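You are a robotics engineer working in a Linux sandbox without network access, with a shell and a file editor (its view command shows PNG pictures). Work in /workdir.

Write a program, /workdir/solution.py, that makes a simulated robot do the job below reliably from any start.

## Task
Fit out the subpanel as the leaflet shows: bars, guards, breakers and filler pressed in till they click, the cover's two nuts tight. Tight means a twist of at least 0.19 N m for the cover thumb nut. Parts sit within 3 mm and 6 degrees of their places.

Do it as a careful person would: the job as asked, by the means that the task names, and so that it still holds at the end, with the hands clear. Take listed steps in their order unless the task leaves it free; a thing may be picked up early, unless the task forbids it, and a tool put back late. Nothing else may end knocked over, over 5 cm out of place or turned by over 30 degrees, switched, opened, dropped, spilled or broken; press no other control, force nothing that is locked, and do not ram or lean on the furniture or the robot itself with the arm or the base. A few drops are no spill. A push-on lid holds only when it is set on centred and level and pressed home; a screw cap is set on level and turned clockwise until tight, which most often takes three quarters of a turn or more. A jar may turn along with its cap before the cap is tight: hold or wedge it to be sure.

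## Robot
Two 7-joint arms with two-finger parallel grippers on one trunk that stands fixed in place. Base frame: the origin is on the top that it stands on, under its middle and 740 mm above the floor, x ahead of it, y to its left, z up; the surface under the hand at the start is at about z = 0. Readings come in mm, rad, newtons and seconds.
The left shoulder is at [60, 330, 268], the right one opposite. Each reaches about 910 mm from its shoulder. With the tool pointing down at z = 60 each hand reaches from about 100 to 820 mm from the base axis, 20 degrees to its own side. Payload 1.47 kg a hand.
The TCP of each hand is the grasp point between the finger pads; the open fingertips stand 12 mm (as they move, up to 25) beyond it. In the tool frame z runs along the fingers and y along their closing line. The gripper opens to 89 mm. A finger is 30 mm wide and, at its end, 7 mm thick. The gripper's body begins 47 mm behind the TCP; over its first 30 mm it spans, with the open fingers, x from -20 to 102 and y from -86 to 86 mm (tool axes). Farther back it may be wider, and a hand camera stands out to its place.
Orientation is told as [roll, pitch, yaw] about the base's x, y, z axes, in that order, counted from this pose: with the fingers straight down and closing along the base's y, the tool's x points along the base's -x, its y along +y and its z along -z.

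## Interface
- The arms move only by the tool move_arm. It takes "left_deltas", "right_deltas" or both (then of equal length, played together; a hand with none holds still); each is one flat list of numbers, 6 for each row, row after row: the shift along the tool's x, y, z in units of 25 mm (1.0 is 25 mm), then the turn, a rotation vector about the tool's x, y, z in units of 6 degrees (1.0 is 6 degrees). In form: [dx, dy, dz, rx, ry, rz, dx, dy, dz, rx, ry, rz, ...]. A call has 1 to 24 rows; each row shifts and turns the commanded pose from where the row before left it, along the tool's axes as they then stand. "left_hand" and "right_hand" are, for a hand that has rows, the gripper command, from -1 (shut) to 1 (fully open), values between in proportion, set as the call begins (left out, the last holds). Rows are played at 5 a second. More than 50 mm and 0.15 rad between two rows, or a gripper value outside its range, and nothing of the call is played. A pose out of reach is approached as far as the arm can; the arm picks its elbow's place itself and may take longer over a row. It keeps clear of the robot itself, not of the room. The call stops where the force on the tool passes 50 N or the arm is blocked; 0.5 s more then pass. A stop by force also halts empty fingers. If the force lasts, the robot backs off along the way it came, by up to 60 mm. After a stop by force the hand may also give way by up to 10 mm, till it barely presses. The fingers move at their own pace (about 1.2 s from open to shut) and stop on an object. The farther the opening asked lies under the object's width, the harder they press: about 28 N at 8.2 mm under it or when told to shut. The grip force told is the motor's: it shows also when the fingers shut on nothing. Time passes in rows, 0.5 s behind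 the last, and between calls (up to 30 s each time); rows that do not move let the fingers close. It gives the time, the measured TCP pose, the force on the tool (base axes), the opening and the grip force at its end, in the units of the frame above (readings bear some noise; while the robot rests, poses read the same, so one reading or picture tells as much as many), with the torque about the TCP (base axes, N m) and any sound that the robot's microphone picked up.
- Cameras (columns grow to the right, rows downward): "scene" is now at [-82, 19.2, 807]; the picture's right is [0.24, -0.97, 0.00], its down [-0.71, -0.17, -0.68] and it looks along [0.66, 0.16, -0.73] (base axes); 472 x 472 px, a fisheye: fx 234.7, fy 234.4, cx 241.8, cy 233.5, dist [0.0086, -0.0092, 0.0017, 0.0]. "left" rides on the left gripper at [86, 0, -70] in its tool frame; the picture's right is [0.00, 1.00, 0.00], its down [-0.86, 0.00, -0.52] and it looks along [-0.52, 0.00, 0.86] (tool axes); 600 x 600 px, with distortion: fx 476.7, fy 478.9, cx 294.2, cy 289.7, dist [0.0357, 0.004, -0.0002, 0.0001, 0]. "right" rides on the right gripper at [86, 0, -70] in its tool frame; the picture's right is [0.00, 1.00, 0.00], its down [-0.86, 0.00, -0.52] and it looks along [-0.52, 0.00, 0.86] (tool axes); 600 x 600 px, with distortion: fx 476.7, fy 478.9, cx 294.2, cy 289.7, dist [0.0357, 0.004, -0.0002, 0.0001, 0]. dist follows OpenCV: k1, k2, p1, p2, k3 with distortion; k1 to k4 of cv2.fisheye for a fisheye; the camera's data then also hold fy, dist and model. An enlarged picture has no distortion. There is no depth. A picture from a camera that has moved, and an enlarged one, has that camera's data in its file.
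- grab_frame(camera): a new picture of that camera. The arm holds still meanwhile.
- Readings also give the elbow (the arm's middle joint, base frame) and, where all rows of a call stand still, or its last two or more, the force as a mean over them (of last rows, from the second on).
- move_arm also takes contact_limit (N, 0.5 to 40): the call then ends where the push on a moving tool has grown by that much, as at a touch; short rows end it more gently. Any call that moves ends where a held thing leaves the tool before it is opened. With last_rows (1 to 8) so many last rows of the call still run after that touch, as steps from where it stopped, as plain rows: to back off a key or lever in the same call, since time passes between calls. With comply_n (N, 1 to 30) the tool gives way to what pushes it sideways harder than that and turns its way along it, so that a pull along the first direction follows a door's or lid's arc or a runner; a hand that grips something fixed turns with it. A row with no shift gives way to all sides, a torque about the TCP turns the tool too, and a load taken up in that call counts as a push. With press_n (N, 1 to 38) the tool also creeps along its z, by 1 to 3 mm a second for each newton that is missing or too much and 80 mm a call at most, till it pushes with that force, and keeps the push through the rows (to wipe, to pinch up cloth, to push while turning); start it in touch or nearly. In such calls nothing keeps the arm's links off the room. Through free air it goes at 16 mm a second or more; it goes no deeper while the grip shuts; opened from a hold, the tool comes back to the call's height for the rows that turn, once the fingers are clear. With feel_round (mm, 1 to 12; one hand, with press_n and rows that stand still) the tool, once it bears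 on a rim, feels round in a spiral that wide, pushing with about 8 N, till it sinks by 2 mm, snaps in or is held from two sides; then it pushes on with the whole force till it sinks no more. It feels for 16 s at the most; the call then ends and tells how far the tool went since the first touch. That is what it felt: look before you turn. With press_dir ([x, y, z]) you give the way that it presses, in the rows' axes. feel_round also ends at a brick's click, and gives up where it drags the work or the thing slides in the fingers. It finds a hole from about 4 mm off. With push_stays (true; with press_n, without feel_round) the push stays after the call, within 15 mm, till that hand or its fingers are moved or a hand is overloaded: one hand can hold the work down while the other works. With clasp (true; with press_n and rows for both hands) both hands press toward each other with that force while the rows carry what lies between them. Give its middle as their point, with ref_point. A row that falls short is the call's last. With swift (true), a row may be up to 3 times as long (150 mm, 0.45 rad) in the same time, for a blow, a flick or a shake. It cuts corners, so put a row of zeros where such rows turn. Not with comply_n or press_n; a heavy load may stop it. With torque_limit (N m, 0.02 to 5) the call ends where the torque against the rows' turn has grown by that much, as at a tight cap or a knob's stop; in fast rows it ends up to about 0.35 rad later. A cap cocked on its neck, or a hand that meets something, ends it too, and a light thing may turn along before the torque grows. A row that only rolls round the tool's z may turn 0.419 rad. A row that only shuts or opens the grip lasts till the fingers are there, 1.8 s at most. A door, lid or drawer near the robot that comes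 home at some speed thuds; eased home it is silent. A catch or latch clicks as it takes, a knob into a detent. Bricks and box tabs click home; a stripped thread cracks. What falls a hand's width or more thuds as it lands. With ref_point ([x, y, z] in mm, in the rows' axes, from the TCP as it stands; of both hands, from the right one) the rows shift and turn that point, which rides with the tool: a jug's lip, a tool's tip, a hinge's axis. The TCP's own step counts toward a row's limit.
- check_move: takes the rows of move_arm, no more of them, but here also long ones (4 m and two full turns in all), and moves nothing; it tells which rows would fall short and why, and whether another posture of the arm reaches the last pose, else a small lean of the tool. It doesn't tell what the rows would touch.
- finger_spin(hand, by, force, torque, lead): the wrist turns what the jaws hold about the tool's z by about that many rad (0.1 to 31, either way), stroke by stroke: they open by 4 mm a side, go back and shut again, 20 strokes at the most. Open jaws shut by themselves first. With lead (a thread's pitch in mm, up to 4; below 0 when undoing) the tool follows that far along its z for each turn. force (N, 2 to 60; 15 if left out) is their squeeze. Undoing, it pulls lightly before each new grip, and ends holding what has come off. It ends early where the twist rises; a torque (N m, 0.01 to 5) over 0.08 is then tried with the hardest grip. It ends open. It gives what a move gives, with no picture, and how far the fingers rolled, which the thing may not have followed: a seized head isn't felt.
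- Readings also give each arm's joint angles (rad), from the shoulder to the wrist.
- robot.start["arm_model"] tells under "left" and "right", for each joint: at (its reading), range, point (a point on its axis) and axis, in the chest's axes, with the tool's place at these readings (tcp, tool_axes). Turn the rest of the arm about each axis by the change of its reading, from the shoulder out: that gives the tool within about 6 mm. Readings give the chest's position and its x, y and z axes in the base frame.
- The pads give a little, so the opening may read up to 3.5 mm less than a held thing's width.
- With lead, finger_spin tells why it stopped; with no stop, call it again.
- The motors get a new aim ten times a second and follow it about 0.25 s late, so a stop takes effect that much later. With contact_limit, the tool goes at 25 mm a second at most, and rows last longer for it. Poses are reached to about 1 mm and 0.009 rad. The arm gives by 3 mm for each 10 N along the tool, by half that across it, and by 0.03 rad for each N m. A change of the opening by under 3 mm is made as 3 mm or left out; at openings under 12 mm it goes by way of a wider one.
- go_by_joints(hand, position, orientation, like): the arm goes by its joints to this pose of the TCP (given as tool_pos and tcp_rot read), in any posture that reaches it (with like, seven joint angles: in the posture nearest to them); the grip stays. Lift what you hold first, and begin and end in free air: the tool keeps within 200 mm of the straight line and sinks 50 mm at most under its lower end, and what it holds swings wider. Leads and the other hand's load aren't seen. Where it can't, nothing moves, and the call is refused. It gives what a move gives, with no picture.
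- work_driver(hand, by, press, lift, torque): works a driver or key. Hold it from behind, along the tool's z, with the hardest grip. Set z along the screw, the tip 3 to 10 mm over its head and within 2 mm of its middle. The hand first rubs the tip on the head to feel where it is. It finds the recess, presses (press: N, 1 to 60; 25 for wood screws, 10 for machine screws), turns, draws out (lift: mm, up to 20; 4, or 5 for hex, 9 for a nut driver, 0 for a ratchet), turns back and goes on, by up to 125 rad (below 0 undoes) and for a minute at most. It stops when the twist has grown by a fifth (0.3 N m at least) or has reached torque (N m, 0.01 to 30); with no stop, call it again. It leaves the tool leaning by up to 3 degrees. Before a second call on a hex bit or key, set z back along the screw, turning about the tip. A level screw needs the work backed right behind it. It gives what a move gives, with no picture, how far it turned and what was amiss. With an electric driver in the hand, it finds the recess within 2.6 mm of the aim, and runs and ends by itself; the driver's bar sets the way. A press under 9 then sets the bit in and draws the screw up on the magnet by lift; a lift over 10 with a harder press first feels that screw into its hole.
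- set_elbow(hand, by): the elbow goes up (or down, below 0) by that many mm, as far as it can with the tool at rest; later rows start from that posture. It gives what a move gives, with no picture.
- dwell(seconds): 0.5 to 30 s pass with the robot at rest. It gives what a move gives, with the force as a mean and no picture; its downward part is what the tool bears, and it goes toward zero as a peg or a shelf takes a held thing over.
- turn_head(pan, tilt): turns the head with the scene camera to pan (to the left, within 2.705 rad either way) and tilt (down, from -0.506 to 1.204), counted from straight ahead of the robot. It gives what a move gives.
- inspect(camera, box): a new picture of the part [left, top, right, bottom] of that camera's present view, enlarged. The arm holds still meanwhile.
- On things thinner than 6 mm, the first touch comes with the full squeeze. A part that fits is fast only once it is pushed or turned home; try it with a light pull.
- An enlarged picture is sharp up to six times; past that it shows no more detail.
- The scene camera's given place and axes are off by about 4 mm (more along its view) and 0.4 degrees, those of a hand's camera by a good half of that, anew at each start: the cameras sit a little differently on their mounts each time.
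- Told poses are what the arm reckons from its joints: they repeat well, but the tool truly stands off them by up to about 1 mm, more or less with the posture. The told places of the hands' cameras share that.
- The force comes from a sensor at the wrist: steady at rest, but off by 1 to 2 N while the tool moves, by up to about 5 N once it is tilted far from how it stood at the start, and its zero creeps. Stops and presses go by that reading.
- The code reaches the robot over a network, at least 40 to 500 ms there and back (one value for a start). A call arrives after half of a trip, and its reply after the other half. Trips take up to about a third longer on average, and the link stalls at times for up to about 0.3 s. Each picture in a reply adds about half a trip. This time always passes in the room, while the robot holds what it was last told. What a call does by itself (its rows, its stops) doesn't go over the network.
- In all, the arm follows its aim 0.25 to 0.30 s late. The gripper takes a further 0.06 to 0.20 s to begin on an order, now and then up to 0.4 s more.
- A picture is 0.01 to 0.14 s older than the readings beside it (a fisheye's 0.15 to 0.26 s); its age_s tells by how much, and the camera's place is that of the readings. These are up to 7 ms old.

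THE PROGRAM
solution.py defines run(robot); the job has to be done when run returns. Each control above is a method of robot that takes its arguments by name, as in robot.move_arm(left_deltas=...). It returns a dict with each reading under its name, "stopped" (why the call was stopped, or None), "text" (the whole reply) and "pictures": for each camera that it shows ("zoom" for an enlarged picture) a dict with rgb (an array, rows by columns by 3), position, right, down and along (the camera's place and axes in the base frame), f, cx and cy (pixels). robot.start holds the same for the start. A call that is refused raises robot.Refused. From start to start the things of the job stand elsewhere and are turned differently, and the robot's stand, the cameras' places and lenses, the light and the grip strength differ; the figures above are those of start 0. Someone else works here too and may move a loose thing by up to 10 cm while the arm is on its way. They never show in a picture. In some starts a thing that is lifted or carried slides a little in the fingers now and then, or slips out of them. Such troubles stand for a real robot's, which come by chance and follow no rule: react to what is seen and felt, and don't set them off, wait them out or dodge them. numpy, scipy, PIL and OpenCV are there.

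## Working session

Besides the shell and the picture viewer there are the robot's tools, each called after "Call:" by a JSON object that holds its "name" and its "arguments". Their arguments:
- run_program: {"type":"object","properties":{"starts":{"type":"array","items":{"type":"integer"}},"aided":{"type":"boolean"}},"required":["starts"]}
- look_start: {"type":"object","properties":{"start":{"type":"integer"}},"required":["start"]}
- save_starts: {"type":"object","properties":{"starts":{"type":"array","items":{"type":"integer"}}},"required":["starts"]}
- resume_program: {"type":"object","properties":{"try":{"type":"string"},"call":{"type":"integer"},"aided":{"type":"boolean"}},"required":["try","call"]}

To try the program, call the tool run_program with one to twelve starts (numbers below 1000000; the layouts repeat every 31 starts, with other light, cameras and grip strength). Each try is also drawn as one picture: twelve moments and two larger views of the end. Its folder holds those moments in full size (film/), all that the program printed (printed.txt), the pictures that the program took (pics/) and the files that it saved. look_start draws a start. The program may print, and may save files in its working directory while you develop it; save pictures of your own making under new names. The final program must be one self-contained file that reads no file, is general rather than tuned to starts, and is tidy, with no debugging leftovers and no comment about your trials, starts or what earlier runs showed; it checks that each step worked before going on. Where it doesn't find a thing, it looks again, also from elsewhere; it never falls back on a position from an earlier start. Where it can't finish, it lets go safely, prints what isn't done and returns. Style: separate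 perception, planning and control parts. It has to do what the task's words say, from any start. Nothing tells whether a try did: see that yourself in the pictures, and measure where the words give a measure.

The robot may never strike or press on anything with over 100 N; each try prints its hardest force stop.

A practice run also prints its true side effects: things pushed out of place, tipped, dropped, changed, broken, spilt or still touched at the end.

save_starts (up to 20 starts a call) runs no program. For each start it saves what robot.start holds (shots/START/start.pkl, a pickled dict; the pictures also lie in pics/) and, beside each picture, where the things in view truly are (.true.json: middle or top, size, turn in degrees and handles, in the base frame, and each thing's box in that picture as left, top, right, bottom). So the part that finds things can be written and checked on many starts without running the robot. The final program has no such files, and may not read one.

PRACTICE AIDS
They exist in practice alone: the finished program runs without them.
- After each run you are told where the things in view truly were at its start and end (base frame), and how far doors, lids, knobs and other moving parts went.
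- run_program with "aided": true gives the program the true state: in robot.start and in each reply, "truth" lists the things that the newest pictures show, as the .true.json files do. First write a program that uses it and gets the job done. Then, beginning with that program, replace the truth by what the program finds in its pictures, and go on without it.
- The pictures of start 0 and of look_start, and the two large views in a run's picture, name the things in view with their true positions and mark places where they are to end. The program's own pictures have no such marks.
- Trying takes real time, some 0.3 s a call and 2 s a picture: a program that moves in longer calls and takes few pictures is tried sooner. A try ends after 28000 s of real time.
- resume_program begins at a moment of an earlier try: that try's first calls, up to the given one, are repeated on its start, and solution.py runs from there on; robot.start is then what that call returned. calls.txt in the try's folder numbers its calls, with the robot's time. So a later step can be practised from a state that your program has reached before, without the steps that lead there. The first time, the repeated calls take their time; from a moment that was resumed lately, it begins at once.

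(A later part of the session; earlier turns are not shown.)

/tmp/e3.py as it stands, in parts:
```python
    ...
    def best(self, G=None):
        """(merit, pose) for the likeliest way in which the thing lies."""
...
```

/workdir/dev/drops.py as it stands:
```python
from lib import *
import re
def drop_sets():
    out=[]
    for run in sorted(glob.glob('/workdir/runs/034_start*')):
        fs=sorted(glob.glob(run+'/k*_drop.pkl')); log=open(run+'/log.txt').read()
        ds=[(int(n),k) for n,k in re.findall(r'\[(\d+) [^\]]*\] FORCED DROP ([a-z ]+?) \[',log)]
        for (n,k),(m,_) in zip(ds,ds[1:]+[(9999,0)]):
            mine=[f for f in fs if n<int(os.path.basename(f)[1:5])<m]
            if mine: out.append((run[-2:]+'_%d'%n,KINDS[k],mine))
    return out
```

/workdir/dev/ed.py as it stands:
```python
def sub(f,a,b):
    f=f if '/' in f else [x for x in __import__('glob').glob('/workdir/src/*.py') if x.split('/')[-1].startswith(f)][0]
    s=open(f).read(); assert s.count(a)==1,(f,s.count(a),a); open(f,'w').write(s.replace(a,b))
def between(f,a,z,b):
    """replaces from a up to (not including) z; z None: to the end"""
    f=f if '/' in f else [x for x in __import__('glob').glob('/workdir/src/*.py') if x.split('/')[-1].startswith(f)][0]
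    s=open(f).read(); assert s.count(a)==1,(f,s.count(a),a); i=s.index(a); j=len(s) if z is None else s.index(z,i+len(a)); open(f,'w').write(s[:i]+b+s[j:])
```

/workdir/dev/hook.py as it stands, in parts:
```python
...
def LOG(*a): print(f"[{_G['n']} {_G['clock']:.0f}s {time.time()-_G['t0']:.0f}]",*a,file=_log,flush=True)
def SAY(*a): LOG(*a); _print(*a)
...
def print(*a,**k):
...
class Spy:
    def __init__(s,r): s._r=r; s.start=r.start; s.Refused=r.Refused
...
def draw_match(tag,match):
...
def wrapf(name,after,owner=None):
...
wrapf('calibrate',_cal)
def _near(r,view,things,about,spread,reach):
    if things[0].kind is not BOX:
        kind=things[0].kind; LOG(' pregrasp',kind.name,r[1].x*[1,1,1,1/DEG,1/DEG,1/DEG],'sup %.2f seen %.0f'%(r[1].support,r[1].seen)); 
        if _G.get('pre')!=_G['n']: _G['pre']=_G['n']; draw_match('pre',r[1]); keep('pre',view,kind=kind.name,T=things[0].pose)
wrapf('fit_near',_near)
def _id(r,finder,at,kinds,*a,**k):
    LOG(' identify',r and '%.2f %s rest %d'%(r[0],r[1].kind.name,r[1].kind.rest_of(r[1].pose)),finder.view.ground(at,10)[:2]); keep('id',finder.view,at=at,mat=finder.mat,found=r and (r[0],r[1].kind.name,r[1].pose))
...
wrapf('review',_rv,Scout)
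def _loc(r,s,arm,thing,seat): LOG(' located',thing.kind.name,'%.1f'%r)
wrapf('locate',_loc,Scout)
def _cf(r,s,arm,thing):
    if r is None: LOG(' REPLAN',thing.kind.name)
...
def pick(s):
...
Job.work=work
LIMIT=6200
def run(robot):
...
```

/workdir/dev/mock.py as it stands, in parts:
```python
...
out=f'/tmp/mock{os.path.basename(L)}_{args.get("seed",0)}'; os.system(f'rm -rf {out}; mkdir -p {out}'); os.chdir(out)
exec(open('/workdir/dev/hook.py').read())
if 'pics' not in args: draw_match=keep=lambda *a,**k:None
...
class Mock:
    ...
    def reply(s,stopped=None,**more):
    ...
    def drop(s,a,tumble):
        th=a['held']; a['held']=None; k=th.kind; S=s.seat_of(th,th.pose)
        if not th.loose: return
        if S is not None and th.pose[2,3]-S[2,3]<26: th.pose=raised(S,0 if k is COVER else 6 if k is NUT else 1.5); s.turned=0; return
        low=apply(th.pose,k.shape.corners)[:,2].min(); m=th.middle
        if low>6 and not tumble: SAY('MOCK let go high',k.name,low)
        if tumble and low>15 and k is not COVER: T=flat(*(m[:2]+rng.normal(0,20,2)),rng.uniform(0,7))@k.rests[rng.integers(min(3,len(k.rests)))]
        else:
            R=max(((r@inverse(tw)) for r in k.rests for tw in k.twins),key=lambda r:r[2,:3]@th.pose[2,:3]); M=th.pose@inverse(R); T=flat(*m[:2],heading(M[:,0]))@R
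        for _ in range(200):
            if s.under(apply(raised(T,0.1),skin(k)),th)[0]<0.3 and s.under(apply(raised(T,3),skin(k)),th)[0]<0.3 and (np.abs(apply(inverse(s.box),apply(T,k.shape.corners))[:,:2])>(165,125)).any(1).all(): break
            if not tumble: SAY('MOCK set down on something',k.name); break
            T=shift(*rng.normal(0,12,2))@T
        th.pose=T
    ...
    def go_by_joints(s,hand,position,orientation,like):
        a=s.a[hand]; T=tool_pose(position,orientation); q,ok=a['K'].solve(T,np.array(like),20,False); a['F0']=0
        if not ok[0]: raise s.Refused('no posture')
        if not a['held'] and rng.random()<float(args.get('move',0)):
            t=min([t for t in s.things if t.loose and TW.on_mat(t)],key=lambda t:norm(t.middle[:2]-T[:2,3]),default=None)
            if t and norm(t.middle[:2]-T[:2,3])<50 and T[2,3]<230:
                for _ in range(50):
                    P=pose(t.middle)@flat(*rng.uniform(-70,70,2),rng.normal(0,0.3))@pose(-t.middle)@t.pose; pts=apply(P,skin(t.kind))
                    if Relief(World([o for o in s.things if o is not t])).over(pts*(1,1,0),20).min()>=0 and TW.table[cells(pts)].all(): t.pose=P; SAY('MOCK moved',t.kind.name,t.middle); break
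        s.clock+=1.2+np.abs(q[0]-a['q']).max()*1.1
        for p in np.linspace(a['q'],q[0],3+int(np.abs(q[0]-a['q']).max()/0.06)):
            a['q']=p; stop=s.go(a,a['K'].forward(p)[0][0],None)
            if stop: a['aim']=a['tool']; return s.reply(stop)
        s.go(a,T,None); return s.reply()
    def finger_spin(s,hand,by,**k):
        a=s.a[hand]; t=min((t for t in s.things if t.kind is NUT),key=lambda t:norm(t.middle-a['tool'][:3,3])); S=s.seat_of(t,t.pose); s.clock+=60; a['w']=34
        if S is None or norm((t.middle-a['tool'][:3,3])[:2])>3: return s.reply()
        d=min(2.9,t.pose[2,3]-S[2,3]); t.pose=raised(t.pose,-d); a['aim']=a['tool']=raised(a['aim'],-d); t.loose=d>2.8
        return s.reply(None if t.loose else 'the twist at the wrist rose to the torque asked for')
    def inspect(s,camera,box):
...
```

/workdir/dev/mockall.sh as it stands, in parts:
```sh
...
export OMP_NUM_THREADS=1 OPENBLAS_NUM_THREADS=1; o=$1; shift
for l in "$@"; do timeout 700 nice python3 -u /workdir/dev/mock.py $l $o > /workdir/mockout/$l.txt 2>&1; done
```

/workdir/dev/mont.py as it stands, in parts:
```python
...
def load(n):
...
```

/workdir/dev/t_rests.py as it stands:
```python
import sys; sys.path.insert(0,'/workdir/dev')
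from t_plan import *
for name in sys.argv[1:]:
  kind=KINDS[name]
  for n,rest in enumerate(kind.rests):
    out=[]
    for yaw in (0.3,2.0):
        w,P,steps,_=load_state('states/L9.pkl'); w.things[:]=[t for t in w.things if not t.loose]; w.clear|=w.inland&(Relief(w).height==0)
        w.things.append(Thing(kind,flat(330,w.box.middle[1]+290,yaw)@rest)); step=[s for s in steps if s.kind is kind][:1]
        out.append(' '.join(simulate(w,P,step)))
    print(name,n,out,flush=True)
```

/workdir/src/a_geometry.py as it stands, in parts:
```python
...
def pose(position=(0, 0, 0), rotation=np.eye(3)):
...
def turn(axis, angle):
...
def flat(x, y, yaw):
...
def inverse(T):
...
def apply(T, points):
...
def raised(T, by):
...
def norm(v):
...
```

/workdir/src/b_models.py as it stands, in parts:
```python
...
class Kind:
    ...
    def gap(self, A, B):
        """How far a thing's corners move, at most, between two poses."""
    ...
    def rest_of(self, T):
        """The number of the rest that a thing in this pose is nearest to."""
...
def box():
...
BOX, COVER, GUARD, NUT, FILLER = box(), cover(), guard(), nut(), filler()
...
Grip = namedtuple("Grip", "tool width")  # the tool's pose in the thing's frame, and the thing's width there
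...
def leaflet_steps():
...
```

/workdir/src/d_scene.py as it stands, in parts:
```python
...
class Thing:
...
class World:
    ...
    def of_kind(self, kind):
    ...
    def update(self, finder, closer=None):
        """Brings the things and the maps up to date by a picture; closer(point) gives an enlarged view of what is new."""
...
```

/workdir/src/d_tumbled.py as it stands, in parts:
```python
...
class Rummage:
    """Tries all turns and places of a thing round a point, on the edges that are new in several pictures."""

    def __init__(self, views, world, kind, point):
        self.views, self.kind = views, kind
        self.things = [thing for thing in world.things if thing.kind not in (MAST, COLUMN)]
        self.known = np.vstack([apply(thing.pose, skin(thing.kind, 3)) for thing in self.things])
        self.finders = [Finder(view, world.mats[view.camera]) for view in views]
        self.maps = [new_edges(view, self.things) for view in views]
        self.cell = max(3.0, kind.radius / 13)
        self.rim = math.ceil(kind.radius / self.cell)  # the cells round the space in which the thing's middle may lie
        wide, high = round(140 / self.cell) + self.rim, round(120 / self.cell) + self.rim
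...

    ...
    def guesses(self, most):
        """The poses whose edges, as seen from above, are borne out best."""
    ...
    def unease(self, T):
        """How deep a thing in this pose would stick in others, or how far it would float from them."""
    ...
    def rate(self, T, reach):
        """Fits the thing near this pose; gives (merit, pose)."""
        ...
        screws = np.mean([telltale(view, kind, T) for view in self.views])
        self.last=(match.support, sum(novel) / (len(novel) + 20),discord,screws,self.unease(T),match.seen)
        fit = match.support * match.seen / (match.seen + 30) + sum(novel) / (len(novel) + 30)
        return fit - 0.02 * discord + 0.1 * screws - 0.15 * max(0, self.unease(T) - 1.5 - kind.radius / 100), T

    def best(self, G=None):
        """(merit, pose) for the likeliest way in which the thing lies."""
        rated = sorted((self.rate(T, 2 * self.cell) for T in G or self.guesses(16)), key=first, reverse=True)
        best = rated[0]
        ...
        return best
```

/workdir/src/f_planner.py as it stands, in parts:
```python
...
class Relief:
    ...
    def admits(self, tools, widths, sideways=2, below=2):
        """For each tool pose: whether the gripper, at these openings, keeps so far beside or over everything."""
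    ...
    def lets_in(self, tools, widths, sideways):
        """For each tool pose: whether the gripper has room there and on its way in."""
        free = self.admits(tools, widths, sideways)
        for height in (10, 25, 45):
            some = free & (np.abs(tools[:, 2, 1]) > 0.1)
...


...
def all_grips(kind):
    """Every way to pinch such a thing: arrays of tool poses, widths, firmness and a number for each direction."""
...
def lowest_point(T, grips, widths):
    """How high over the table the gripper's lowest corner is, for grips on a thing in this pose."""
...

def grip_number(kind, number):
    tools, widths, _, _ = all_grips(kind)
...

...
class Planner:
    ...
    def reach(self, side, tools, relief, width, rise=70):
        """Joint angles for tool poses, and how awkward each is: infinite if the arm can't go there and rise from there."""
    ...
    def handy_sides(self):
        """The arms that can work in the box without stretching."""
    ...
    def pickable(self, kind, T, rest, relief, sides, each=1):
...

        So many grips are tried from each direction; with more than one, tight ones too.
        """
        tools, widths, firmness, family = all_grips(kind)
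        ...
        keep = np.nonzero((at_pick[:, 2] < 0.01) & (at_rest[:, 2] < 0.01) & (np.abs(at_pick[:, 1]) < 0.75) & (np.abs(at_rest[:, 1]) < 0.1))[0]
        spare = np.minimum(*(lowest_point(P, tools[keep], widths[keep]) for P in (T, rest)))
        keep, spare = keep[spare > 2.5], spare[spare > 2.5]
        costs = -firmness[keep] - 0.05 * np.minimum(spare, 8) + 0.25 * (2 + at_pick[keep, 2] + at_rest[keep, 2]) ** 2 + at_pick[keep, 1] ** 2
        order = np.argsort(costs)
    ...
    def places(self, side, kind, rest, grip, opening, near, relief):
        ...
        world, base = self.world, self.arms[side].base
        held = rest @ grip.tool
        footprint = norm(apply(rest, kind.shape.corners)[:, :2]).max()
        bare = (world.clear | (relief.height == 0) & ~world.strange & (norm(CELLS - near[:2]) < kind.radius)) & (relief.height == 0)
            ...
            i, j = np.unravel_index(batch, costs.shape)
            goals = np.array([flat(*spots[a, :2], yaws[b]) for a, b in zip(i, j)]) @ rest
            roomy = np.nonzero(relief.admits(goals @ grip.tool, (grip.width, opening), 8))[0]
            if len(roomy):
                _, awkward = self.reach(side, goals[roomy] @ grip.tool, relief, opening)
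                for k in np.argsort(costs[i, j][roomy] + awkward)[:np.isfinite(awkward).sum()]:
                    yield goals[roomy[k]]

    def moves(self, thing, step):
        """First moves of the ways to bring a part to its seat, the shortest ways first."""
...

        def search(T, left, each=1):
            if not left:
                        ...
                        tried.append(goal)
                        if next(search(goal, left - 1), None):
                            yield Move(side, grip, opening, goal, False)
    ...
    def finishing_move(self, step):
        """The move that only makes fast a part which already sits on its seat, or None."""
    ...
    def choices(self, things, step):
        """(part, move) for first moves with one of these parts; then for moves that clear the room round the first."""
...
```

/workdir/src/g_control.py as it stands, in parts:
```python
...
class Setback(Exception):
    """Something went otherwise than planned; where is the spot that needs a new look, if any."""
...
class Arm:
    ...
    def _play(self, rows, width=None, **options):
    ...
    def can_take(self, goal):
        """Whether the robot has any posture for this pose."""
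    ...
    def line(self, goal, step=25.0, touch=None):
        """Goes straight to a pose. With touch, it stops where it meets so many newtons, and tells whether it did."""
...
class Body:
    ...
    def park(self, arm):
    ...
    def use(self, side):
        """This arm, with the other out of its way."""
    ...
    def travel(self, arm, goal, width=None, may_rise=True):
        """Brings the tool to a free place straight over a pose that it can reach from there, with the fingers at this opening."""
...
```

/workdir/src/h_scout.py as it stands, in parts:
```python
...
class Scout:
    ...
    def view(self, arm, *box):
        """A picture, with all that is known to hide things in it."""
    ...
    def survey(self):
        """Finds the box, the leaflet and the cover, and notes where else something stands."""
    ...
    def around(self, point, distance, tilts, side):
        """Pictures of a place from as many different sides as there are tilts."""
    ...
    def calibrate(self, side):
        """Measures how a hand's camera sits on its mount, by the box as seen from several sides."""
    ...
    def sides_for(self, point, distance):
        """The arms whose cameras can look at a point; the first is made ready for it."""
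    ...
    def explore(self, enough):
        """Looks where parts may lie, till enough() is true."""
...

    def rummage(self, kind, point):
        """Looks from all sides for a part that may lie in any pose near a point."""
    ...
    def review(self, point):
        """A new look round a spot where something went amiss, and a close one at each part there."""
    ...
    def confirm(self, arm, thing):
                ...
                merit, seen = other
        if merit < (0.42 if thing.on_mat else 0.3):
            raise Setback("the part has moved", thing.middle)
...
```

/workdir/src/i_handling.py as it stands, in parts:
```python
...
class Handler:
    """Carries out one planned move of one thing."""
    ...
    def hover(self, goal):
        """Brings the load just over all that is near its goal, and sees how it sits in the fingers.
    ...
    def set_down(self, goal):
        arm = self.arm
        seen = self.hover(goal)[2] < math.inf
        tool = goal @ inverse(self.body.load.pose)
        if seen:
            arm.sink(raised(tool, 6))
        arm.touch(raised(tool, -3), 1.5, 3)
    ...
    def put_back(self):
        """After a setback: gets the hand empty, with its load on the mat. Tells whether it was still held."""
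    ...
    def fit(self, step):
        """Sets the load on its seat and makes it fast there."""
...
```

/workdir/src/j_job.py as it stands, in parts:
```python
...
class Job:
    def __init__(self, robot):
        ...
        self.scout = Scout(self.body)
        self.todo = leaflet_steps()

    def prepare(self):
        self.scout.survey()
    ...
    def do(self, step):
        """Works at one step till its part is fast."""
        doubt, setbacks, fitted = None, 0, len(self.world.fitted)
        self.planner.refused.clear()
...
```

```bash
cd /workdir; cp -r src src_bak7; cat > /tmp/e.py <<'EOF'
import sys; sys.path.insert(0,'/workdir/dev')
from ed import *
# ---- tidy the rummage
sub('d_tum','        self.last=(match.support, sum(novel) / (len(novel) + 20),discord,screws,self.unease(T),match.seen)\n','')
sub('d_tum','def best(self, G=None):','def best(self):')
sub('d_tum','for T in G or self.guesses(16)','for T in self.guesses(16)')
# ---- low release
sub('f_','''def grip_number(kind, number):''','''def aloft(T, grip):
    """A held thing's pose on the table, raised as far as the gripper needs to keep off the table."""
    return raised(T, max(0, 2.6 - lowest_point(T, grip.tool[None], np.array([grip.width]))[0]))


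def grip_number(kind, number):''')
sub('f_','''        free = self.admits(tools, widths, sideways)
''','''        free = self.admits(tools, widths, sideways, min(2, sideways + 1))
''')
sub('f_','''        So many grips are tried from each direction; with more than one, tight ones too.
''','''        So many grips are tried from each direction; with more than one, also tight ones and those that let go just over the mat.
''')
sub('f_','''        spare = np.minimum(*(lowest_point(P, tools[keep], widths[keep]) for P in (T, rest)))
        keep, spare = keep[spare > 2.5], spare[spare > 2.5]
        costs = -firmness[keep] - 0.05 * np.minimum(spare, 8) + 0.25''','''        before, after = (lowest_point(P, tools[keep], widths[keep]) for P in (T, rest))
        usable = (before > 2.5) & (after > 2.5) if each == 1 else (before > 1.5) & (after > -10)
        keep, spare = keep[usable], np.minimum(before, after)[usable]
        costs = -firmness[keep] - 0.05 * np.minimum(spare, 8) + 0.2 * np.maximum(0, 2.5 - spare)
        costs += 0.25''')
sub('f_','''        held = rest @ grip.tool
''','''        held = aloft(rest, grip) @ grip.tool
''')
sub('f_','''            goals = np.array([flat(*spots[a, :2], yaws[b]) for a, b in zip(i, j)]) @ rest
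            roomy = np.nonzero(relief.admits(goals @ grip.tool, (grip.width, opening), 8))[0]
            if len(roomy):
                _, awkward = self.reach(side, goals[roomy] @ grip.tool, relief, opening)
                for k in np.argsort(costs[i, j][roomy] + awkward)[:np.isfinite(awkward).sum()]:
                    yield goals[roomy[k]]
''','''            frames = np.array([flat(*spots[a, :2], yaws[b]) for a, b in zip(i, j)])
            roomy = np.nonzero(relief.admits(frames @ held, (grip.width, opening), 8))[0]
            if len(roomy):
                _, awkward = self.reach(side, frames[roomy] @ held, relief, opening)
                for k in np.argsort(costs[i, j][roomy] + awkward)[:np.isfinite(awkward).sum()]:
                    yield frames[roomy[k]] @ rest
''')
sub('i_','''        arm = self.arm
        seen = self.hover(goal)[2] < math.inf
        tool = goal @ inverse(self.body.load.pose)
''','''        arm = self.arm
        seen = self.hover(aloft(goal, self.move.grip))[2] < math.inf
        grip = Grip(inverse(self.body.load.pose), self.move.grip.width)
        tool = aloft(goal, grip) @ grip.tool
''')
EOF
python3 /tmp/e.py; grep -n "G=\|\.last\|best(" dev/t_rum.py; cat dev/t_plan.py; export OMP_NUM_THREADS=1 OPENBLAS_NUM_THREADS=1; (timeout 500 python3 dev/t_rests.py nut > /tmp/a.txt 2>&1 &  timeout 500 python3 dev/t_rests.py filler > /tmp/b.txt 2>&1; wait); cat /tmp/a.txt /tmp/b.txt
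```

```text
20:    t0=time.process_time(); R=Rummage(views,world_of(things,views),kind,box.middle); t1=time.process_time(); G=R.guesses(30); t2=time.process_time()
29:    R=Rummage(views,world_of(things,views),kind,box.middle); G=pickle.load(open(f'/tmp/G{i}.pkl','rb')); t0=time.process_time(); out=[]
31:        m,T=R.rate(T,2*R.cell); e=min([(round(norm(apply(T,kind.middle)-c),1),int(math.degrees(math.acos(T[2,2]))-tilt)) for c,tilt in tg],default=None); out.append((m,k,e,np.array(R.last)))
38:    G=pickle.load(open(f'/tmp/G{i}.pkl','rb'))[:16] if cached else R.guesses(16); pickle.dump(G,open(f'/tmp/G{i}.pkl','wb'))
39:    m,T=R.best(G); R.rate(T,1); pickle.dump((m,T),open(f'/tmp/B{i}.pkl','wb'))
41:    print(i,tag,kind.name,'%.0fs merit %.2f'%(time.process_time()-t0,m),'%.1f %d'%(e or (99,0)),np.array(R.last),flush=True)
import sys; sys.path.insert(0,'/workdir/dev')
from lib import *
def posture(P,m,T,w,th):
    q,c=P.reach(m.side,T@m.grip.tool,Relief(w,th),m.opening); return '^' if abs(q[0,4])>1.8 else ''
def simulate(w,P,steps):
    out=[]; n=0
    for step in steps:
        c=w.of_kind(step.kind)
        if not c: out.append('no '+step.name); continue
        th=min(c,key=lambda t:norm(t.middle-w.box.middle)); t0=time.process_time(); d=[]; at=th.middle
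        for _ in range(5):
            m=next(P.moves(th,step),None)
            if m is None: d.append('FAIL(%d,%d r%d)'%(*th.middle[:2],th.kind.rest_of(th.pose))); break
            n+=1; a=('' if m.side=='left' else 'R')+posture(P,m,th.pose,w,th)
            if m.final: d.append(a+'F'+posture(P,m,m.goal,w,th)); break
            d.append('%s%d:%.0f>%.0f/w%.0f'%(a,th.kind.rest_of(m.goal),lean(th.pose@m.grip.tool),lean(m.goal@m.grip.tool),m.grip.width)); th.pose=m.goal
        th.pose=w.box.pose@step.seat; th.loose=False; w.clear|=(norm(CELLS-at[:2])<th.kind.radius*(0.8 if th.kind is COVER else 1))&w.table
        dt=time.process_time()-t0
        if d[-1]!='F' or len(d)>2 or dt>8 or '^' in d[0] or 'R' in d[0]: out.append(step.kind.name[:8].split()[0]+'['+' '.join(d)+']'+('%.0fs'%dt if dt>8 else ''))
    return out+['moves %d'%n]
if __name__=='__main__':
  for f in sys.argv[1:]:
    t0=time.process_time(); w,P,steps,_=load_state(f'states/L{f}.pkl' if f.isdigit() else f); print(f,*simulate(w,P,steps),'%.0fs'%(time.process_time()-t0),flush=True)
nut 0 ['moves 1', 'moves 1']
nut 1 ['nut[^0:60>-30/w24 F]12s moves 2', 'nut[0:52>-38/w24 F]11s moves 2']
nut 2 ['nut[FAIL(330,650 r2)]16s moves 0', 'nut[FAIL(330,650 r2)]15s moves 0']
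filler 0 ['moves 1', 'moves 1']
filler 1 ['filler[FAIL(330,650 r1)]29s moves 0', 'filler[FAIL(330,650 r1)]28s moves 0']
filler 2 ['filler[^0:61>-15/w52 F]18s moves 2', 'filler[0:-16>60/w52 F]17s moves 2']
filler 3 ['filler[FAIL(330,650 r3)]30s moves 0', 'filler[FAIL(330,650 r3)]27s moves 0']
```

```bash
cd /workdir; cat > /tmp/t.py <<'EOF'
import sys; sys.path.insert(0,'/workdir/dev')
from lib import *
for kind in (NUT,FILLER):
    tools,widths,firm,fam=all_grips(kind)
    rests = {tuple((rest @ twin)[2, :3].round(2)): (number, rest @ twin) for number, rest in enumerate(kind.rests) for twin in kind.twins[::-(-len(kind.twins) // 4)]}.values()
    for a,T in enumerate(kind.rests):
      for b,rest in rests:
        if a==b or a==0: continue
        p,r=T[2]@tools,rest[2]@tools
        keep=np.nonzero((p[:,2]<0.01)&(r[:,2]<0.01)&(np.abs(p[:,1])<0.75)&(np.abs(r[:,1])<0.1))[0]
        if not len(keep): print(kind.name,a,b,'none'); continue
        be,af=[lowest_point(P,tools[keep],widths[keep]) for P in (T,rest)]
        ok=be>1.5
        if not ok.any(): print(kind.name,a,b,'no pick'); continue
        o=np.argsort(-np.where(ok,af,-99))[:1]
        print(kind.name,a,b,rest[2,:3],[(round(be[k],1),round(af[k],1),widths[keep[k]],round(math.degrees(math.atan2(p[keep[k],0],-p[keep[k],2]))),round(math.degrees(math.atan2(r[keep[k],0],-r[keep[k],2]))),round(firm[keep[k]],1)) for k in o], (ok&(af>-10)).sum())
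EOF
python3 /tmp/t.py
```

```text
nut 1 0 [0. 0. 1.] [(np.float64(1.7), np.float64(1.2), np.float64(24.0), -23, 67, np.float64(-2.2))] 70
nut 1 2 [-0. -0. -1.] [(np.float64(1.9), np.float64(-3.2), np.float64(24.0), -23, 67, np.float64(-2.2))] 29
nut 2 0 no pick
nut 2 1 [1. 0. 0.] [(np.float64(1.6), np.float64(-3.0), np.float64(24.0), 60, -30, np.float64(-2.5))] 2
nut 2 1 [ 0. -1.  0.] [(np.float64(1.6), np.float64(0.4), np.float64(24.0), 67, -23, np.float64(-2.4))] 3
nut 2 1 [-1. -0.  0.] [(np.float64(1.6), np.float64(0.4), np.float64(24.0), 67, -23, np.float64(-2.4))] 3
nut 2 1 [-0.  1.  0.] [(np.float64(1.6), np.float64(-3.0), np.float64(24.0), 60, -30, np.float64(-2.5))] 2
filler 1 0 [0. 0. 1.] [(np.float64(1.9), np.float64(-34.5), np.float64(52.0), -36, 83, np.float64(-2.0))] 0
filler 1 2 [0.97 0.   0.24] [(np.float64(10.1), np.float64(13.4), np.float64(52.0), 43, 1, np.float64(-2.0))] 912
filler 1 2 no pick
filler 1 3 [ 0. -0. -1.] [(np.float64(5.5), np.float64(9.5), np.float64(52.0), 62, 0, np.float64(-1.9))] 465
filler 2 0 [0. 0. 1.] [(np.float64(1.9), np.float64(3.9), np.float64(52.0), 69, -7, np.float64(-1.9))] 205
filler 2 1 [ 0.88  0.   -0.47] [(np.float64(12.0), np.float64(11.9), np.float64(52.0), 59, 17, np.float64(-2.0))] 1031
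filler 2 1 no pick
filler 2 3 [ 0. -0. -1.] [(np.float64(2.2), np.float64(-0.8), np.float64(52.0), -36, 67, np.float64(-2.0))] 31
filler 3 0 no pick
filler 3 1 [ 0.88  0.   -0.47] [(np.float64(3.8), np.float64(11.5), np.float64(52.0), 67, 6, np.float64(-2.0))] 388
filler 3 1 [-0.88 -0.   -0.47] [(np.float64(3.8), np.float64(11.5), np.float64(52.0), 67, 6, np.float64(-2.0))] 388
filler 3 2 [0.97 0.   0.24] [(np.float64(3.8), np.float64(-0.7), np.float64(52.0), 67, -36, np.float64(-2.0))] 19
filler 3 2 [-0.97 -0.    0.24] [(np.float64(3.8), np.float64(-0.7), np.float64(52.0), 67, -36, np.float64(-2.0))] 19
```

```bash
cd /workdir; cat > /tmp/e.py <<'EOF'
import sys; sys.path.insert(0,'/workdir/dev')
from ed import *
sub('f_','def search(T, left, each=1):','def search(T, left, each):')
sub('f_','if next(search(goal, left - 1), None):','if next(search(goal, left - 1, each), None):')
EOF
python3 /tmp/e.py; export OMP_NUM_THREADS=1 OPENBLAS_NUM_THREADS=1; (timeout 500 python3 dev/t_rests.py nut > /tmp/a.txt 2>&1 &  timeout 500 python3 dev/t_rests.py filler > /tmp/b.txt 2>&1; wait); cat /tmp/a.txt /tmp/b.txt
```

```text
nut 0 ['moves 1', 'moves 1']
nut 1 ['nut[^0:60>-30/w24 F]15s moves 2', 'nut[0:52>-38/w24 F]15s moves 2']
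nut 2 ['nut[1:52>-38/w24 0:-30>60/w24 F]31s moves 3', 'nut[1:52>-38/w24 0:-30>60/w24 F]31s moves 3']
filler 0 ['moves 1', 'moves 1']
filler 1 ['filler[2:2>44/w52 0:69>-7/w52 F]45s moves 3', 'filler[2:2>44/w52 0:69>-7/w52 F]41s moves 3']
filler 2 ['filler[^0:61>-15/w52 F]18s moves 2', 'filler[0:-16>60/w52 F]17s moves 2']
filler 3 ['filler[2:67>-36/w52 0:61>-15/w52 F]43s moves 3', 'filler[2:67>-36/w52 0:61>-15/w52 F]42s moves 3']
```

```bash
cd /workdir; cat > /tmp/e.py <<'EOF'
import sys; sys.path.insert(0,'/workdir/dev')
from ed import *
between('j_','    def prepare(self):',None,'''    def wanted(self):
        return Counter(step.kind for step in self.todo)

    def stock(self):
        """How many of the parts still wanted are known."""
        return Counter(thing.kind for thing in self.world.things if thing.loose) & self.wanted()

    def prepare(self):
        self.scout.survey()
        self.scout.calibrate(self.planner.handy_sides()[0])
        self.scout.explore(lambda: self.stock() == self.wanted())

    def work(self):
        while self.todo:
            self.do(self.todo[0])
            self.todo.pop(0)

    def leave(self):
        """Takes the hands clear, and tells what isn't done."""
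        for arm in self.body.arms.values():
            try:
                self.body.park(arm)
            except Setback as setback:
                print(f"The {arm.side} arm stays where it is: {setback}")
        for step in self.todo:
            print(f"Not done: {step.name}")

    def do(self, step):
        """Works at one step till its part is fast."""
        doubt, setbacks, fitted = None, 0, len(self.world.fitted)
        self.planner.refused.clear()
        self.finishes = 0
        for _ in range(30):
            try:
                spot, doubt = doubt, None
                if spot is not None:
                    self.recover(spot, stock)
                stock = self.stock()
                if setbacks == 4:  # the right part may yet lie elsewhere
                    self.scout.explore(lambda: False)
                self.advance(step)
            except Setback as setback:
                print(f"{step.name}: {setback}")
                doubt, setbacks = setback.where, setbacks + (4 if isinstance(setback, Lost) else 1)
            if len(self.world.fitted) > fitted:
                return
            if setbacks > 11:
                break
        raise Setback(f"giving up on the {step.name}")

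    def recover(self, spot, stock):
        """Looks anew where something went amiss, and for each part of the former stock that is missing then."""
        self.scout.review(spot)
        for thing in [thing for thing in self.world.things if thing.loose and thing.troubles == 2]:
            thing.troubles += 1
            thing.pose = self.scout.rummage(thing.kind, thing.middle, thing) or thing.pose
        for kind in stock - self.stock():
            with contextlib.suppress(Lost):
                self.scout.search(kind, stock[kind], spot)

    def advance(self, step):
        """Makes one move with the step's part."""
        self.scout.search(step.kind)
        handler = self.finisher(step)
        if handler:
            return handler.finish()
        thing, move = self.choose(step)
        self.scout.calibrate(move.side)
        handler = Handler(self.scout, thing, move)
        try:
            if handler.pick():
                handler.fit(step) if move.final else handler.set_down(move.goal)
        except Setback as setback:
            thing.troubles += 1
            if isinstance(setback, Obstacle):
                self.planner.refused.append((move.side, (move.goal if self.body.load else thing.pose) @ move.grip.tool))
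            where = handler.arm.tool[:3, 3]
            if self.body.load and not handler.put_back():
                raise Setback("the part slipped out of the fingers", where) from setback
            raise
        finally:
            if self.body.load:
                handler.put_back()

    def finisher(self, step):
        """A handler for the step's part if it sits loose on its seat already, or None."""
        seat = raised(self.world.box.pose @ step.seat, 3 if step.kind is NUT else 1)
        seated = [thing for thing in self.world.of_kind(step.kind) if step.kind.gap(thing.pose, seat) < 5.5]
        move = self.planner.finishing_move(step) if seated and self.finishes < 2 else None
        if not move:
            return None
        self.finishes += 1
        return Handler(self.scout, seated[0], move)

    def choose(self, step):
        """The best planned move whose poses the robot can take, and the part that it moves."""
        def bother(thing):
            return thing.troubles // 2, thing.on_mat, step.kind.rest_of(thing.pose) > 0, norm(thing.middle - self.world.box.middle)
        things = sorted(self.world.of_kind(step.kind), key=bother)
        for thing, move in self.planner.choices(things, step):
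            arm = self.body.use(move.side)
            beyond = [T @ move.grip.tool for T in (thing.pose, aloft(move.goal, move.grip)) if not arm.can_take(T @ move.grip.tool)]
            if not beyond:
                return thing, move
            self.planner.refused += [(move.side, tool) for tool in beyond]
        self.planner.refused.clear()
        things[0].troubles += 1
        raise Setback("there is no way to take the part", things[0].middle)


def run(robot):
    job = Job(robot)
    try:
        job.prepare()
        job.work()
    except Exception as trouble:
        print(f"Stopped: {trouble}")
    job.leave()
''')
sub('j_','''        self.todo = leaflet_steps()
''','''        self.todo = leaflet_steps()
        self.finishes = 0  # how often the present step's part was pressed or turned again where it sat
''')
sub('j_','doubt, setbacks, fitted = None, 0, len(self.world.fitted)','doubt, setbacks, stock, fitted = None, 0, self.stock(), len(self.world.fitted)')
sub('j_','''            thing.pose = self.scout.rummage(thing.kind, thing.middle, thing) or thing.pose
''','''            self.scout.rummage(thing.kind, thing.middle, thing)
''')
between('h_','    def rummage(self, kind, point):','    def search(','''    def rummage(self, kind, point, doubted=None):
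        """Looks from all sides for a part that may lie in any pose near a point; it may be one whose pose is doubted."""
        things, point, distance = self.world.things, np.append(point[:2], 35), 440 if kind is COVER else 300
        with contextlib.suppress(Setback):
            views = self.around(point, distance, (0.0, 0.5, 0.45, 0.55, 0.4), self.sides_for(point, distance)[0])
            merit, T = Rummage(views, self.world.mats, [thing for thing in things if thing is not doubted], kind, point).best()
            if merit > 0.65 and doubted:
                doubted.pose = T
            elif merit > 0.65:
                things.append(Thing(kind, T))

''')
sub('d_tum','def __init__(self, views, world, kind, point):','def __init__(self, views, mats, things, kind, point):')
sub('d_tum','for thing in world.things if thing.kind not in','for thing in things if thing.kind not in')
sub('d_tum','world.mats[view.camera]','mats[view.camera]')
# ---- hook
H='/workdir/dev/hook.py'
between(H,'def _near(r,view,things','def _id(','''def _lying(r,view,kind,T,reach):
    LOG(' pregrasp',kind.name,reach,'merit %.2f'%r[0],'moved',(r[1]-T)[:3,3],'%.1f'%kind.gap(r[1],T))
    if _G.get('pre')!=_G['n']: _G['pre']=_G['n']; draw_match('pre',_G['near']); keep('pre',view,kind=kind.name,T=T)
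wrapf('fit_near',lambda r,*a:_G.update(near=r[1]))
wrapf('fit_lying',_lying)
def _rum(r,s):
    LOG(' RUMMAGE',s.kind.name,'merit %.2f'%r[0],apply(r[1],s.kind.middle),'up',r[1][2,:3],[(o['name'],o['centre'],o['tilt']) for o in _G['truth'] if norm(np.array(o['centre'])-apply(r[1],s.kind.middle))<40])
    s.rate(r[1],1); draw_match('rum',_G['near'])
    for k,v in enumerate(s.views): keep(f'rum{k}',v,kind=s.kind.name,T=r[1])
wrapf('best',_rum,Rummage)
wrapf('search',lambda r,s,kind,count=1,spot=None:spot is None or LOG(' searched',kind.name,count,spot),Scout)
''')
between(H,'def _loc(','def _cf(','''def _loc(r,s,arm,kind,seat): LOG(' off seat',kind.name,'%.1f'%r,'sup %.2f'%_G['near'].support); draw_match('seat',_G['near'])
wrapf('off_seat',_loc,Scout)
_fin=Handler.finish
def finish(s): LOG('FINISH',s.kind.name); return _fin(s)
Handler.finish=finish
''')
sub(H,'LIMIT=6200','LIMIT=8000')
EOF
python3 /tmp/e.py; sed -i 's/TW.on_mat(t)/t.on_mat/' dev/mock.py; export OMP_NUM_THREADS=1 OPENBLAS_NUM_THREADS=1; (timeout 560 python3 -u dev/mock.py 3 seed=1 > /tmp/a.txt 2>&1 &  timeout 560 python3 -u dev/mock.py 9 seed=2 slip=0.25 slide=0.2 move=0.1 > /tmp/b.txt 2>&1; wait); cat /tmp/a.txt /tmp/b.txt
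```

```text
neutral bar: the part has moved
FAILED far nut KeyError('fingers rolled')
FAILED near nut KeyError('fingers rolled')
Not done: filler
left 1 failed ['far nut', 'near nut'] calls 690 clock 1209.19191257912 real 161
MOCK END 3 loose: ['nut', 'nut', 'filler'] cpu 159
MOCK moved ground bar [565.79  75.45   8.45]
ground bar: the part has moved
neutral bar: the part has moved
neutral bar: the part has moved
neutral bar: the part has moved
neutral bar: the part has moved
neutral bar: the part has moved
neutral bar: the part has moved
neutral bar: the part has moved
MOCK slip neutral bar [291.34 670.03   6.5 ]
neutral bar: the part slipped out of the fingers
neutral bar: the part has moved
MOCK moved neutral bar [297.97 722.78   8.45]
neutral bar: the part has moved
MOCK moved main breaker [481.64 631.34  36.5 ]
main breaker in bay 1: the part has moved
MOCK slip blue breaker [368.86 657.71  12.  ]
blue breaker in bay 3: the part slipped out of the fingers
MOCK slip ground fault breaker [546.33 667.2   12.  ]
ground fault breaker in bay 7: the part slipped out of the fingers
FAILED far nut KeyError('fingers rolled')
FAILED near nut KeyError('fingers rolled')
Not done: filler
left 1 failed ['far nut', 'near nut'] calls 882 clock 1545.2229306482332 real 408
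MOCK END 9 loose: ['nut', 'filler', 'nut'] cpu 408
```

```bash
cd /workdir; grep -h finger_spin runs/034_start*/log.txt | head -5 | cut -c1-400; grep -n "pregrasp\|reviewed\|MOVE\|PRINT\|identify" /tmp/mock9_2/log.txt | sed -n 1,70p | cut -c1-220
```

```text
[696 1124s 3999]    finger_spin l {'by': 31, 'force': 15, 'torque': 0.26, 'lead': 1.0} p [386.  243.8 103.1] F [-0.4 -0.1  0.1] M [ 0.02 -0.07  0.01] w 35.6 {'fingers rolled': 20.944, 'strokes': 7} 
[697 1185s 4227]    finger_spin l {'by': 31, 'force': 15, 'torque': 0.26, 'lead': 1.0} p [386.1 243.7  99.3] F [-0.3 -0.4  0.3] M [ 0.06 -0.04  0.  ] w 34.3 {'fingers rolled': 15.708, 'strokes': 6} 
[698 1207s 4324]    finger_spin l {'by': 31, 'force': 15, 'torque': 0.26, 'lead': 1.0} p [386.  243.6  99. ] F [-0.3 -0.3  0.2] M [ 0.04 -0.05  0.  ] w 34.3 {'fingers rolled': 1.117, 'strokes': 3} the twist at the wrist rose to the torque asked for
[722 1300s 4660]    finger_spin l {'by': 31, 'force': 15, 'torque': 0.26, 'lead': 1.0} p [259.7 475.8 101.7] F [-0.7 -0.4  0.1] M [ 0.06 -0.11  0.  ] w 34.3 {'fingers rolled': 20.246, 'strokes': 7} 
[723 1359s 4856]    finger_spin l {'by': 31, 'force': 15, 'torque': 0.26, 'lead': 1.0} p [259.9 476.1 100.3] F [-0.6 -0.5  0.2] M [ 0.08 -0.09  0.  ] w 34.3 {'fingers rolled': 15.533, 'strokes': 6} 
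2:[59 6s 11] MOVE ground bar left from [485.97 367.14   6.5 ] r1 rest 2 lean -7>83 w 16/30 to [530.02 113.98  36.  ]
5:[65 18s 30]  pregrasp ground bar 6 merit 0.63 moved [-0.04 -0.    0.14] 0.2
6:[65 18s 30]  pregrasp ground bar 20 merit 0.61 moved [-0.05  0.05  0.13] 0.2
7:[65 18s 30]  pregrasp ground bar 3 merit 0.27 moved [-0.    0.01  0.07] 0.3
8:[65 18s 30]  pregrasp ground bar 3 merit 0.40 moved [-0.05  0.05  0.02] 0.1
9:[65 18s 30]  pregrasp ground bar 3 merit 0.59 moved [-0.11 -0.81  0.04] 0.9
19:[80 44s 34] MOVE ground bar left from [536. 108.  36.] r2 rest 0 lean -30>60 w 13/27 to [520.  76.   0.]
21:[85 55s 35]  pregrasp ground bar 6 merit 0.86 moved [ 0.38 -0.04  0.19] 0.5
22:[85 55s 35]  pregrasp ground bar 20 merit 0.86 moved [ 0.4  -0.04  0.2 ] 0.5
23:[85 55s 35]  pregrasp ground bar 3 merit 0.66 moved [0.36 0.05 0.21] 0.5
24:[85 55s 35]  pregrasp ground bar 3 merit 0.64 moved [0.14 0.03 0.05] 0.2
25:[85 55s 35]  pregrasp ground bar 3 merit 0.76 moved [-0.4   0.44  0.15] 0.7
35:[99 79s 37] MOVE ground bar left from [520.    76.     8.45] r0 final lean 0>0 w 13/27 to [263.22 325.72  37.  ]
38:[105 90s 38]  pregrasp ground bar 6 merit -0.10 moved [ 0.22  0.24 -0.02] 0.3
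39:[105 90s 38]  pregrasp ground bar 20 merit -0.09 moved [ 8.91 -3.59  0.03] 10.2
40:[105 90s 38]  pregrasp ground bar 3 merit -0.10 moved [ 0.08 -0.11  0.03] 0.3
41:[105 90s 38]  pregrasp ground bar 3 merit -0.10 moved [ 0.04 -0.05  0.  ] 0.2
42:[105 90s 38]  pregrasp ground bar 3 merit 0.00 moved [-0.02 -0.1   0.01] 0.1
43:[105 90s 38] PRINT ground bar: the part has moved
45:[110 98s 41]  identify 0.81 ground bar rest 0 [580.33 101.49]
46:[111 99s 43]  identify 0.80 ground bar rest 0 [565.53  75.45]
47:[111 99s 43]  reviewed [520.    76.     8.45] [('ground bar', 0, array([565.78,  75.44,   8.45]))] []
49:[113 99s 43] MOVE ground bar left from [565.78  75.44   8.45] r0 final lean 0>0 w 13/27 to [263.22 325.72  37.  ]
52:[118 111s 44]  pregrasp ground bar 6 merit 0.82 moved [-0.01 -0.04  0.21] 0.2
53:[118 111s 44]  pregrasp ground bar 20 merit 0.82 moved [-0.01 -0.04  0.21] 0.2
54:[118 111s 44]  pregrasp ground bar 3 merit 0.61 moved [-0.04 -0.07  0.07] 0.1
55:[118 111s 44]  pregrasp ground bar 3 merit 0.63 moved [-0.24 -0.39  0.41] 0.6
56:[118 111s 45]  pregrasp ground bar 3 merit 0.67 moved [-0.13 -0.23 -0.31] 0.4
73:[145 156s 58] MOVE neutral bar left from [291.31 671.25   6.5 ] r1 rest 2 lean -7>83 w 16/30 to [290.02 790.02  50.  ]
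76:[153 173s 59]  pregrasp neutral bar 6 merit 0.41 moved [0.   0.14 0.32] 0.4
77:[153 173s 59]  pregrasp neutral bar 20 merit 0.41 moved [0.   0.14 0.32] 0.4
78:[153 173s 60]  pregrasp neutral bar 3 merit 0.28 moved [ 0.02 -0.47  0.16] 0.5
79:[153 173s 60]  pregrasp neutral bar 3 merit 0.28 moved [ 0.03 -0.82  0.44] 0.9
80:[153 173s 60]  pregrasp neutral bar 3 merit 0.40 moved [0.86 0.08 0.04] 0.9
81:[153 173s 60] PRINT neutral bar: the part has moved
83:[158 181s 64]  identify 0.61 neutral bar rest 1 [291.51 671.19]
84:[158 181s 64]  reviewed [291.31 671.25   6.5 ] [('blue breaker', 1, array([262.95, 556.07,  12.  ])), ('guard', 0, array([423.03, 706.4 ,   9.5 ])), ('guard', 0, array([196.02, 683.65,   9.5 ])), ('red breaker', 1, ar
86:[160 181s 67] MOVE neutral bar left from [291.29 671.24   6.5 ] r1 rest 2 lean -7>83 w 16/30 to [280.   643.55  50.  ]
89:[165 190s 68]  pregrasp neutral bar 6 merit 0.41 moved [0.03 0.13 0.3 ] 0.3
90:[165 190s 68]  pregrasp neutral bar 20 merit 0.41 moved [0.03 0.14 0.31] 0.3
91:[165 190s 68]  pregrasp neutral bar 3 merit 0.28 moved [ 0.05 -0.83  0.15] 0.8
92:[165 190s 68]  pregrasp neutral bar 3 merit 0.27 moved [ 0.09 -1.6   0.61] 1.7
93:[165 190s 68]  pregrasp neutral bar 3 merit 0.40 moved [0.86 0.09 0.05] 0.9
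94:[165 190s 68] PRINT neutral bar: the part has moved
96:[170 198s 73]  identify 0.61 neutral bar rest 1 [291.54 671.13]
97:[170 198s 73]  reviewed [291.29 671.24   6.5 ] [('blue breaker', 1, array([262.95, 556.06,  12.  ])), ('guard', 0, array([422.98, 706.43,   9.5 ])), ('guard', 0, array([195.96, 683.62,   9.5 ])), ('red breaker', 1, ar
100:[182 224s 130] MOVE neutral bar left from [291.45 671.21   6.96] r1 rest 2 lean -7>83 w 16/30 to [290.02 790.02  50.  ]
103:[187 233s 132]  pregrasp neutral bar 6 merit 0.41 moved [-0.    0.38 -0.  ] 0.4
104:[187 233s 132]  pregrasp neutral bar 20 merit 0.41 moved [-0.    0.39 -0.  ] 0.4
105:[187 233s 132]  pregrasp neutral bar 3 merit 0.28 moved [ 0.09 -1.41  0.21] 1.4
106:[187 233s 132]  pregrasp neutral bar 3 merit 0.28 moved [ 0.05 -1.12  0.45] 1.2
107:[187 233s 133]  pregrasp neutral bar 3 merit 0.39 moved [0.87 0.04 0.01] 0.9
108:[187 233s 133] PRINT neutral bar: the part has moved
110:[192 241s 137]  identify 0.59 neutral bar rest 1 [291.62 671.23]
111:[192 241s 137]  reviewed [291.45 671.21   6.96] [('blue breaker', 1, array([262.95, 556.05,  12.  ])), ('guard', 0, array([423.02, 706.51,   9.5 ])), ('guard', 0, array([195.82, 684.52,   9.5 ])), ('red breaker', 1, 
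113:[194 241s 148] MOVE neutral bar left from [291.46 671.26   6.96] r1 rest 2 lean -7>83 w 16/30 to [290.02 790.02  50.  ]
116:[199 250s 149]  pregrasp neutral bar 6 merit 0.42 moved [-0.01  0.31 -0.04] 0.3
117:[199 250s 149]  pregrasp neutral bar 20 merit 0.42 moved [-0.01  0.31 -0.04] 0.3
118:[199 250s 149]  pregrasp neutral bar 3 merit 0.28 moved [ 0.1  -1.66  0.25] 1.7
119:[199 250s 149]  pregrasp neutral bar 3 merit 0.28 moved [ 0.07 -1.75  0.62] 1.9
120:[199 250s 150]  pregrasp neutral bar 3 merit 0.39 moved [0.86 0.04 0.01] 0.9
121:[199 250s 150] PRINT neutral bar: the part has moved
123:[204 258s 154]  identify 0.61 neutral bar rest 1 [291.63 671.03]
124:[204 258s 154]  reviewed [291.46 671.26   6.96] [('blue breaker', 1, array([262.94, 556.04,  12.  ])), ('guard', 0, array([422.99, 706.44,   9.5 ])), ('guard', 0, array([195.94, 683.67,   9.5 ])), ('red breaker', 1, 
126:[221 293s 181] MOVE neutral bar left from [291.46 671.25   6.96] r1 rest 2 lean -7>83 w 16/30 to [290.02 790.02  50.  ]
129:[227 306s 182]  pregrasp neutral bar 6 merit 0.42 moved [-0.01  0.33 -0.03] 0.3
130:[227 306s 182]  pregrasp neutral bar 20 merit 0.41 moved [-0.02  0.34 -0.03] 0.3
131:[227 306s 182]  pregrasp neutral bar 3 merit 0.28 moved [ 0.11 -1.84  0.26] 1.9
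132:[227 306s 182]  pregrasp neutral bar 3 merit 0.28 moved [ 0.08 -1.73  0.62] 1.8
133:[227 306s 182]  pregrasp neutral bar 3 merit 0.39 moved [0.86 0.04 0.01] 0.9
```

```bash
cd /workdir; cat > /tmp/e.py <<'EOF'
import sys; sys.path.insert(0,'/workdir/dev')
from ed import *
sub('h_','if merit < (0.42 if thing.on_mat else 0.3):','if merit < max(0.2, (0.42 if thing.on_mat else 0.3) - 0.07 * thing.troubles):')
M='/workdir/dev/mock.py'
sub(M,">3: return s.reply()",">3: return s.reply(**{'fingers rolled':20})")
sub(M,"'the twist at the wrist rose to the torque asked for')","'the twist at the wrist rose to the torque asked for',**{'fingers rolled':d*6.3})")
sub(M,"if not tumble: SAY('MOCK set down on something',k.name); break","if not tumble: SAY('MOCK set down on something',k.name); break")
EOF
python3 /tmp/e.py; cat > dev/exp13.py <<'EOF'

# one forced drop over the box in some runs; the job then goes on as it would
_lineup=Handler.line_up; _rng=np.random.default_rng(int.from_bytes(os.urandom(2),'big'))
_G['dropat']=int(_rng.integers(14)) if _rng.random()<0.7 else -1
def line_up(s):
    job=_G['job']; k=14-len(job.todo)
    if k!=_G['dropat']: return _lineup(s)
    _G['dropat']=-1
    arm=s.arm; load=s.body.load; goal=s.move.goal; box=job.world.box.pose
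    off=box[:3,3]-goal[:3,3]; off[2]=0
    m=apply(goal,s.kind.middle); P=pose(m+off*_rng.uniform(0,0.7)+np.append(_rng.normal(0,12,2),0))@flat(0,0,_rng.normal(0,0.35 if s.kind is not COVER else 0.12))@pose(-m)@goal
    tool=P@inverse(load.pose); tool=tool@turn(Y,_rng.normal(0,0.15))
    low=apply(tool@load.pose,s.kind.shape.corners)[:,2].min(); tool=raised(tool,(_rng.uniform(70,100) if k<5 else _rng.uniform(103,115))-low)
    s.body.travel(arm,tool); arm.line(tool,5,8); arm.grip(89); arm._play([[0]*6]*8)
    SAY('FORCED DROP',s.kind.name,tool[:3,3])
    raise Setback('forced drop',arm.tool[:3,3])
Handler.line_up=line_up
EOF
export OMP_NUM_THREADS=1 OPENBLAS_NUM_THREADS=1; (timeout 560 python3 -u dev/mock.py 3 seed=1 skip=10 slip=0.4 > /tmp/a.txt 2>&1 &  timeout 560 python3 -u dev/mock.py 14 seed=5 fresh extra=/workdir/dev/exp13.py > /tmp/b.txt 2>&1; wait); cat /tmp/a.txt /tmp/b.txt
```

```text
MOCK slip nut [247.84 321.63   7.  ]
near nut: the part slipped out of the fingers
MOCK HIT load on cover 0.2 [259.23  76.77  97.22] guarded
MOCK let go high nut 69.61088035890644
MOCK set down on something nut
near nut: the part doesn't go home
near nut: a nut isn't in sight
near nut: a nut isn't in sight
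near nut: a nut isn't in sight
FAILED near nut Setback('giving up on the near nut')
left 0 failed ['near nut'] calls 401 clock 1336.397176536189 real 346
MOCK END 3 loose: ['nut'] cpu 341
MOCK let go high ground bar 92.0253165657592
MOCK set down on something ground bar
FORCED DROP ground bar [282.59 134.22 127.4 ]
ground bar: the part slipped out of the fingers
ground bar: a ground bar isn't in sight
```

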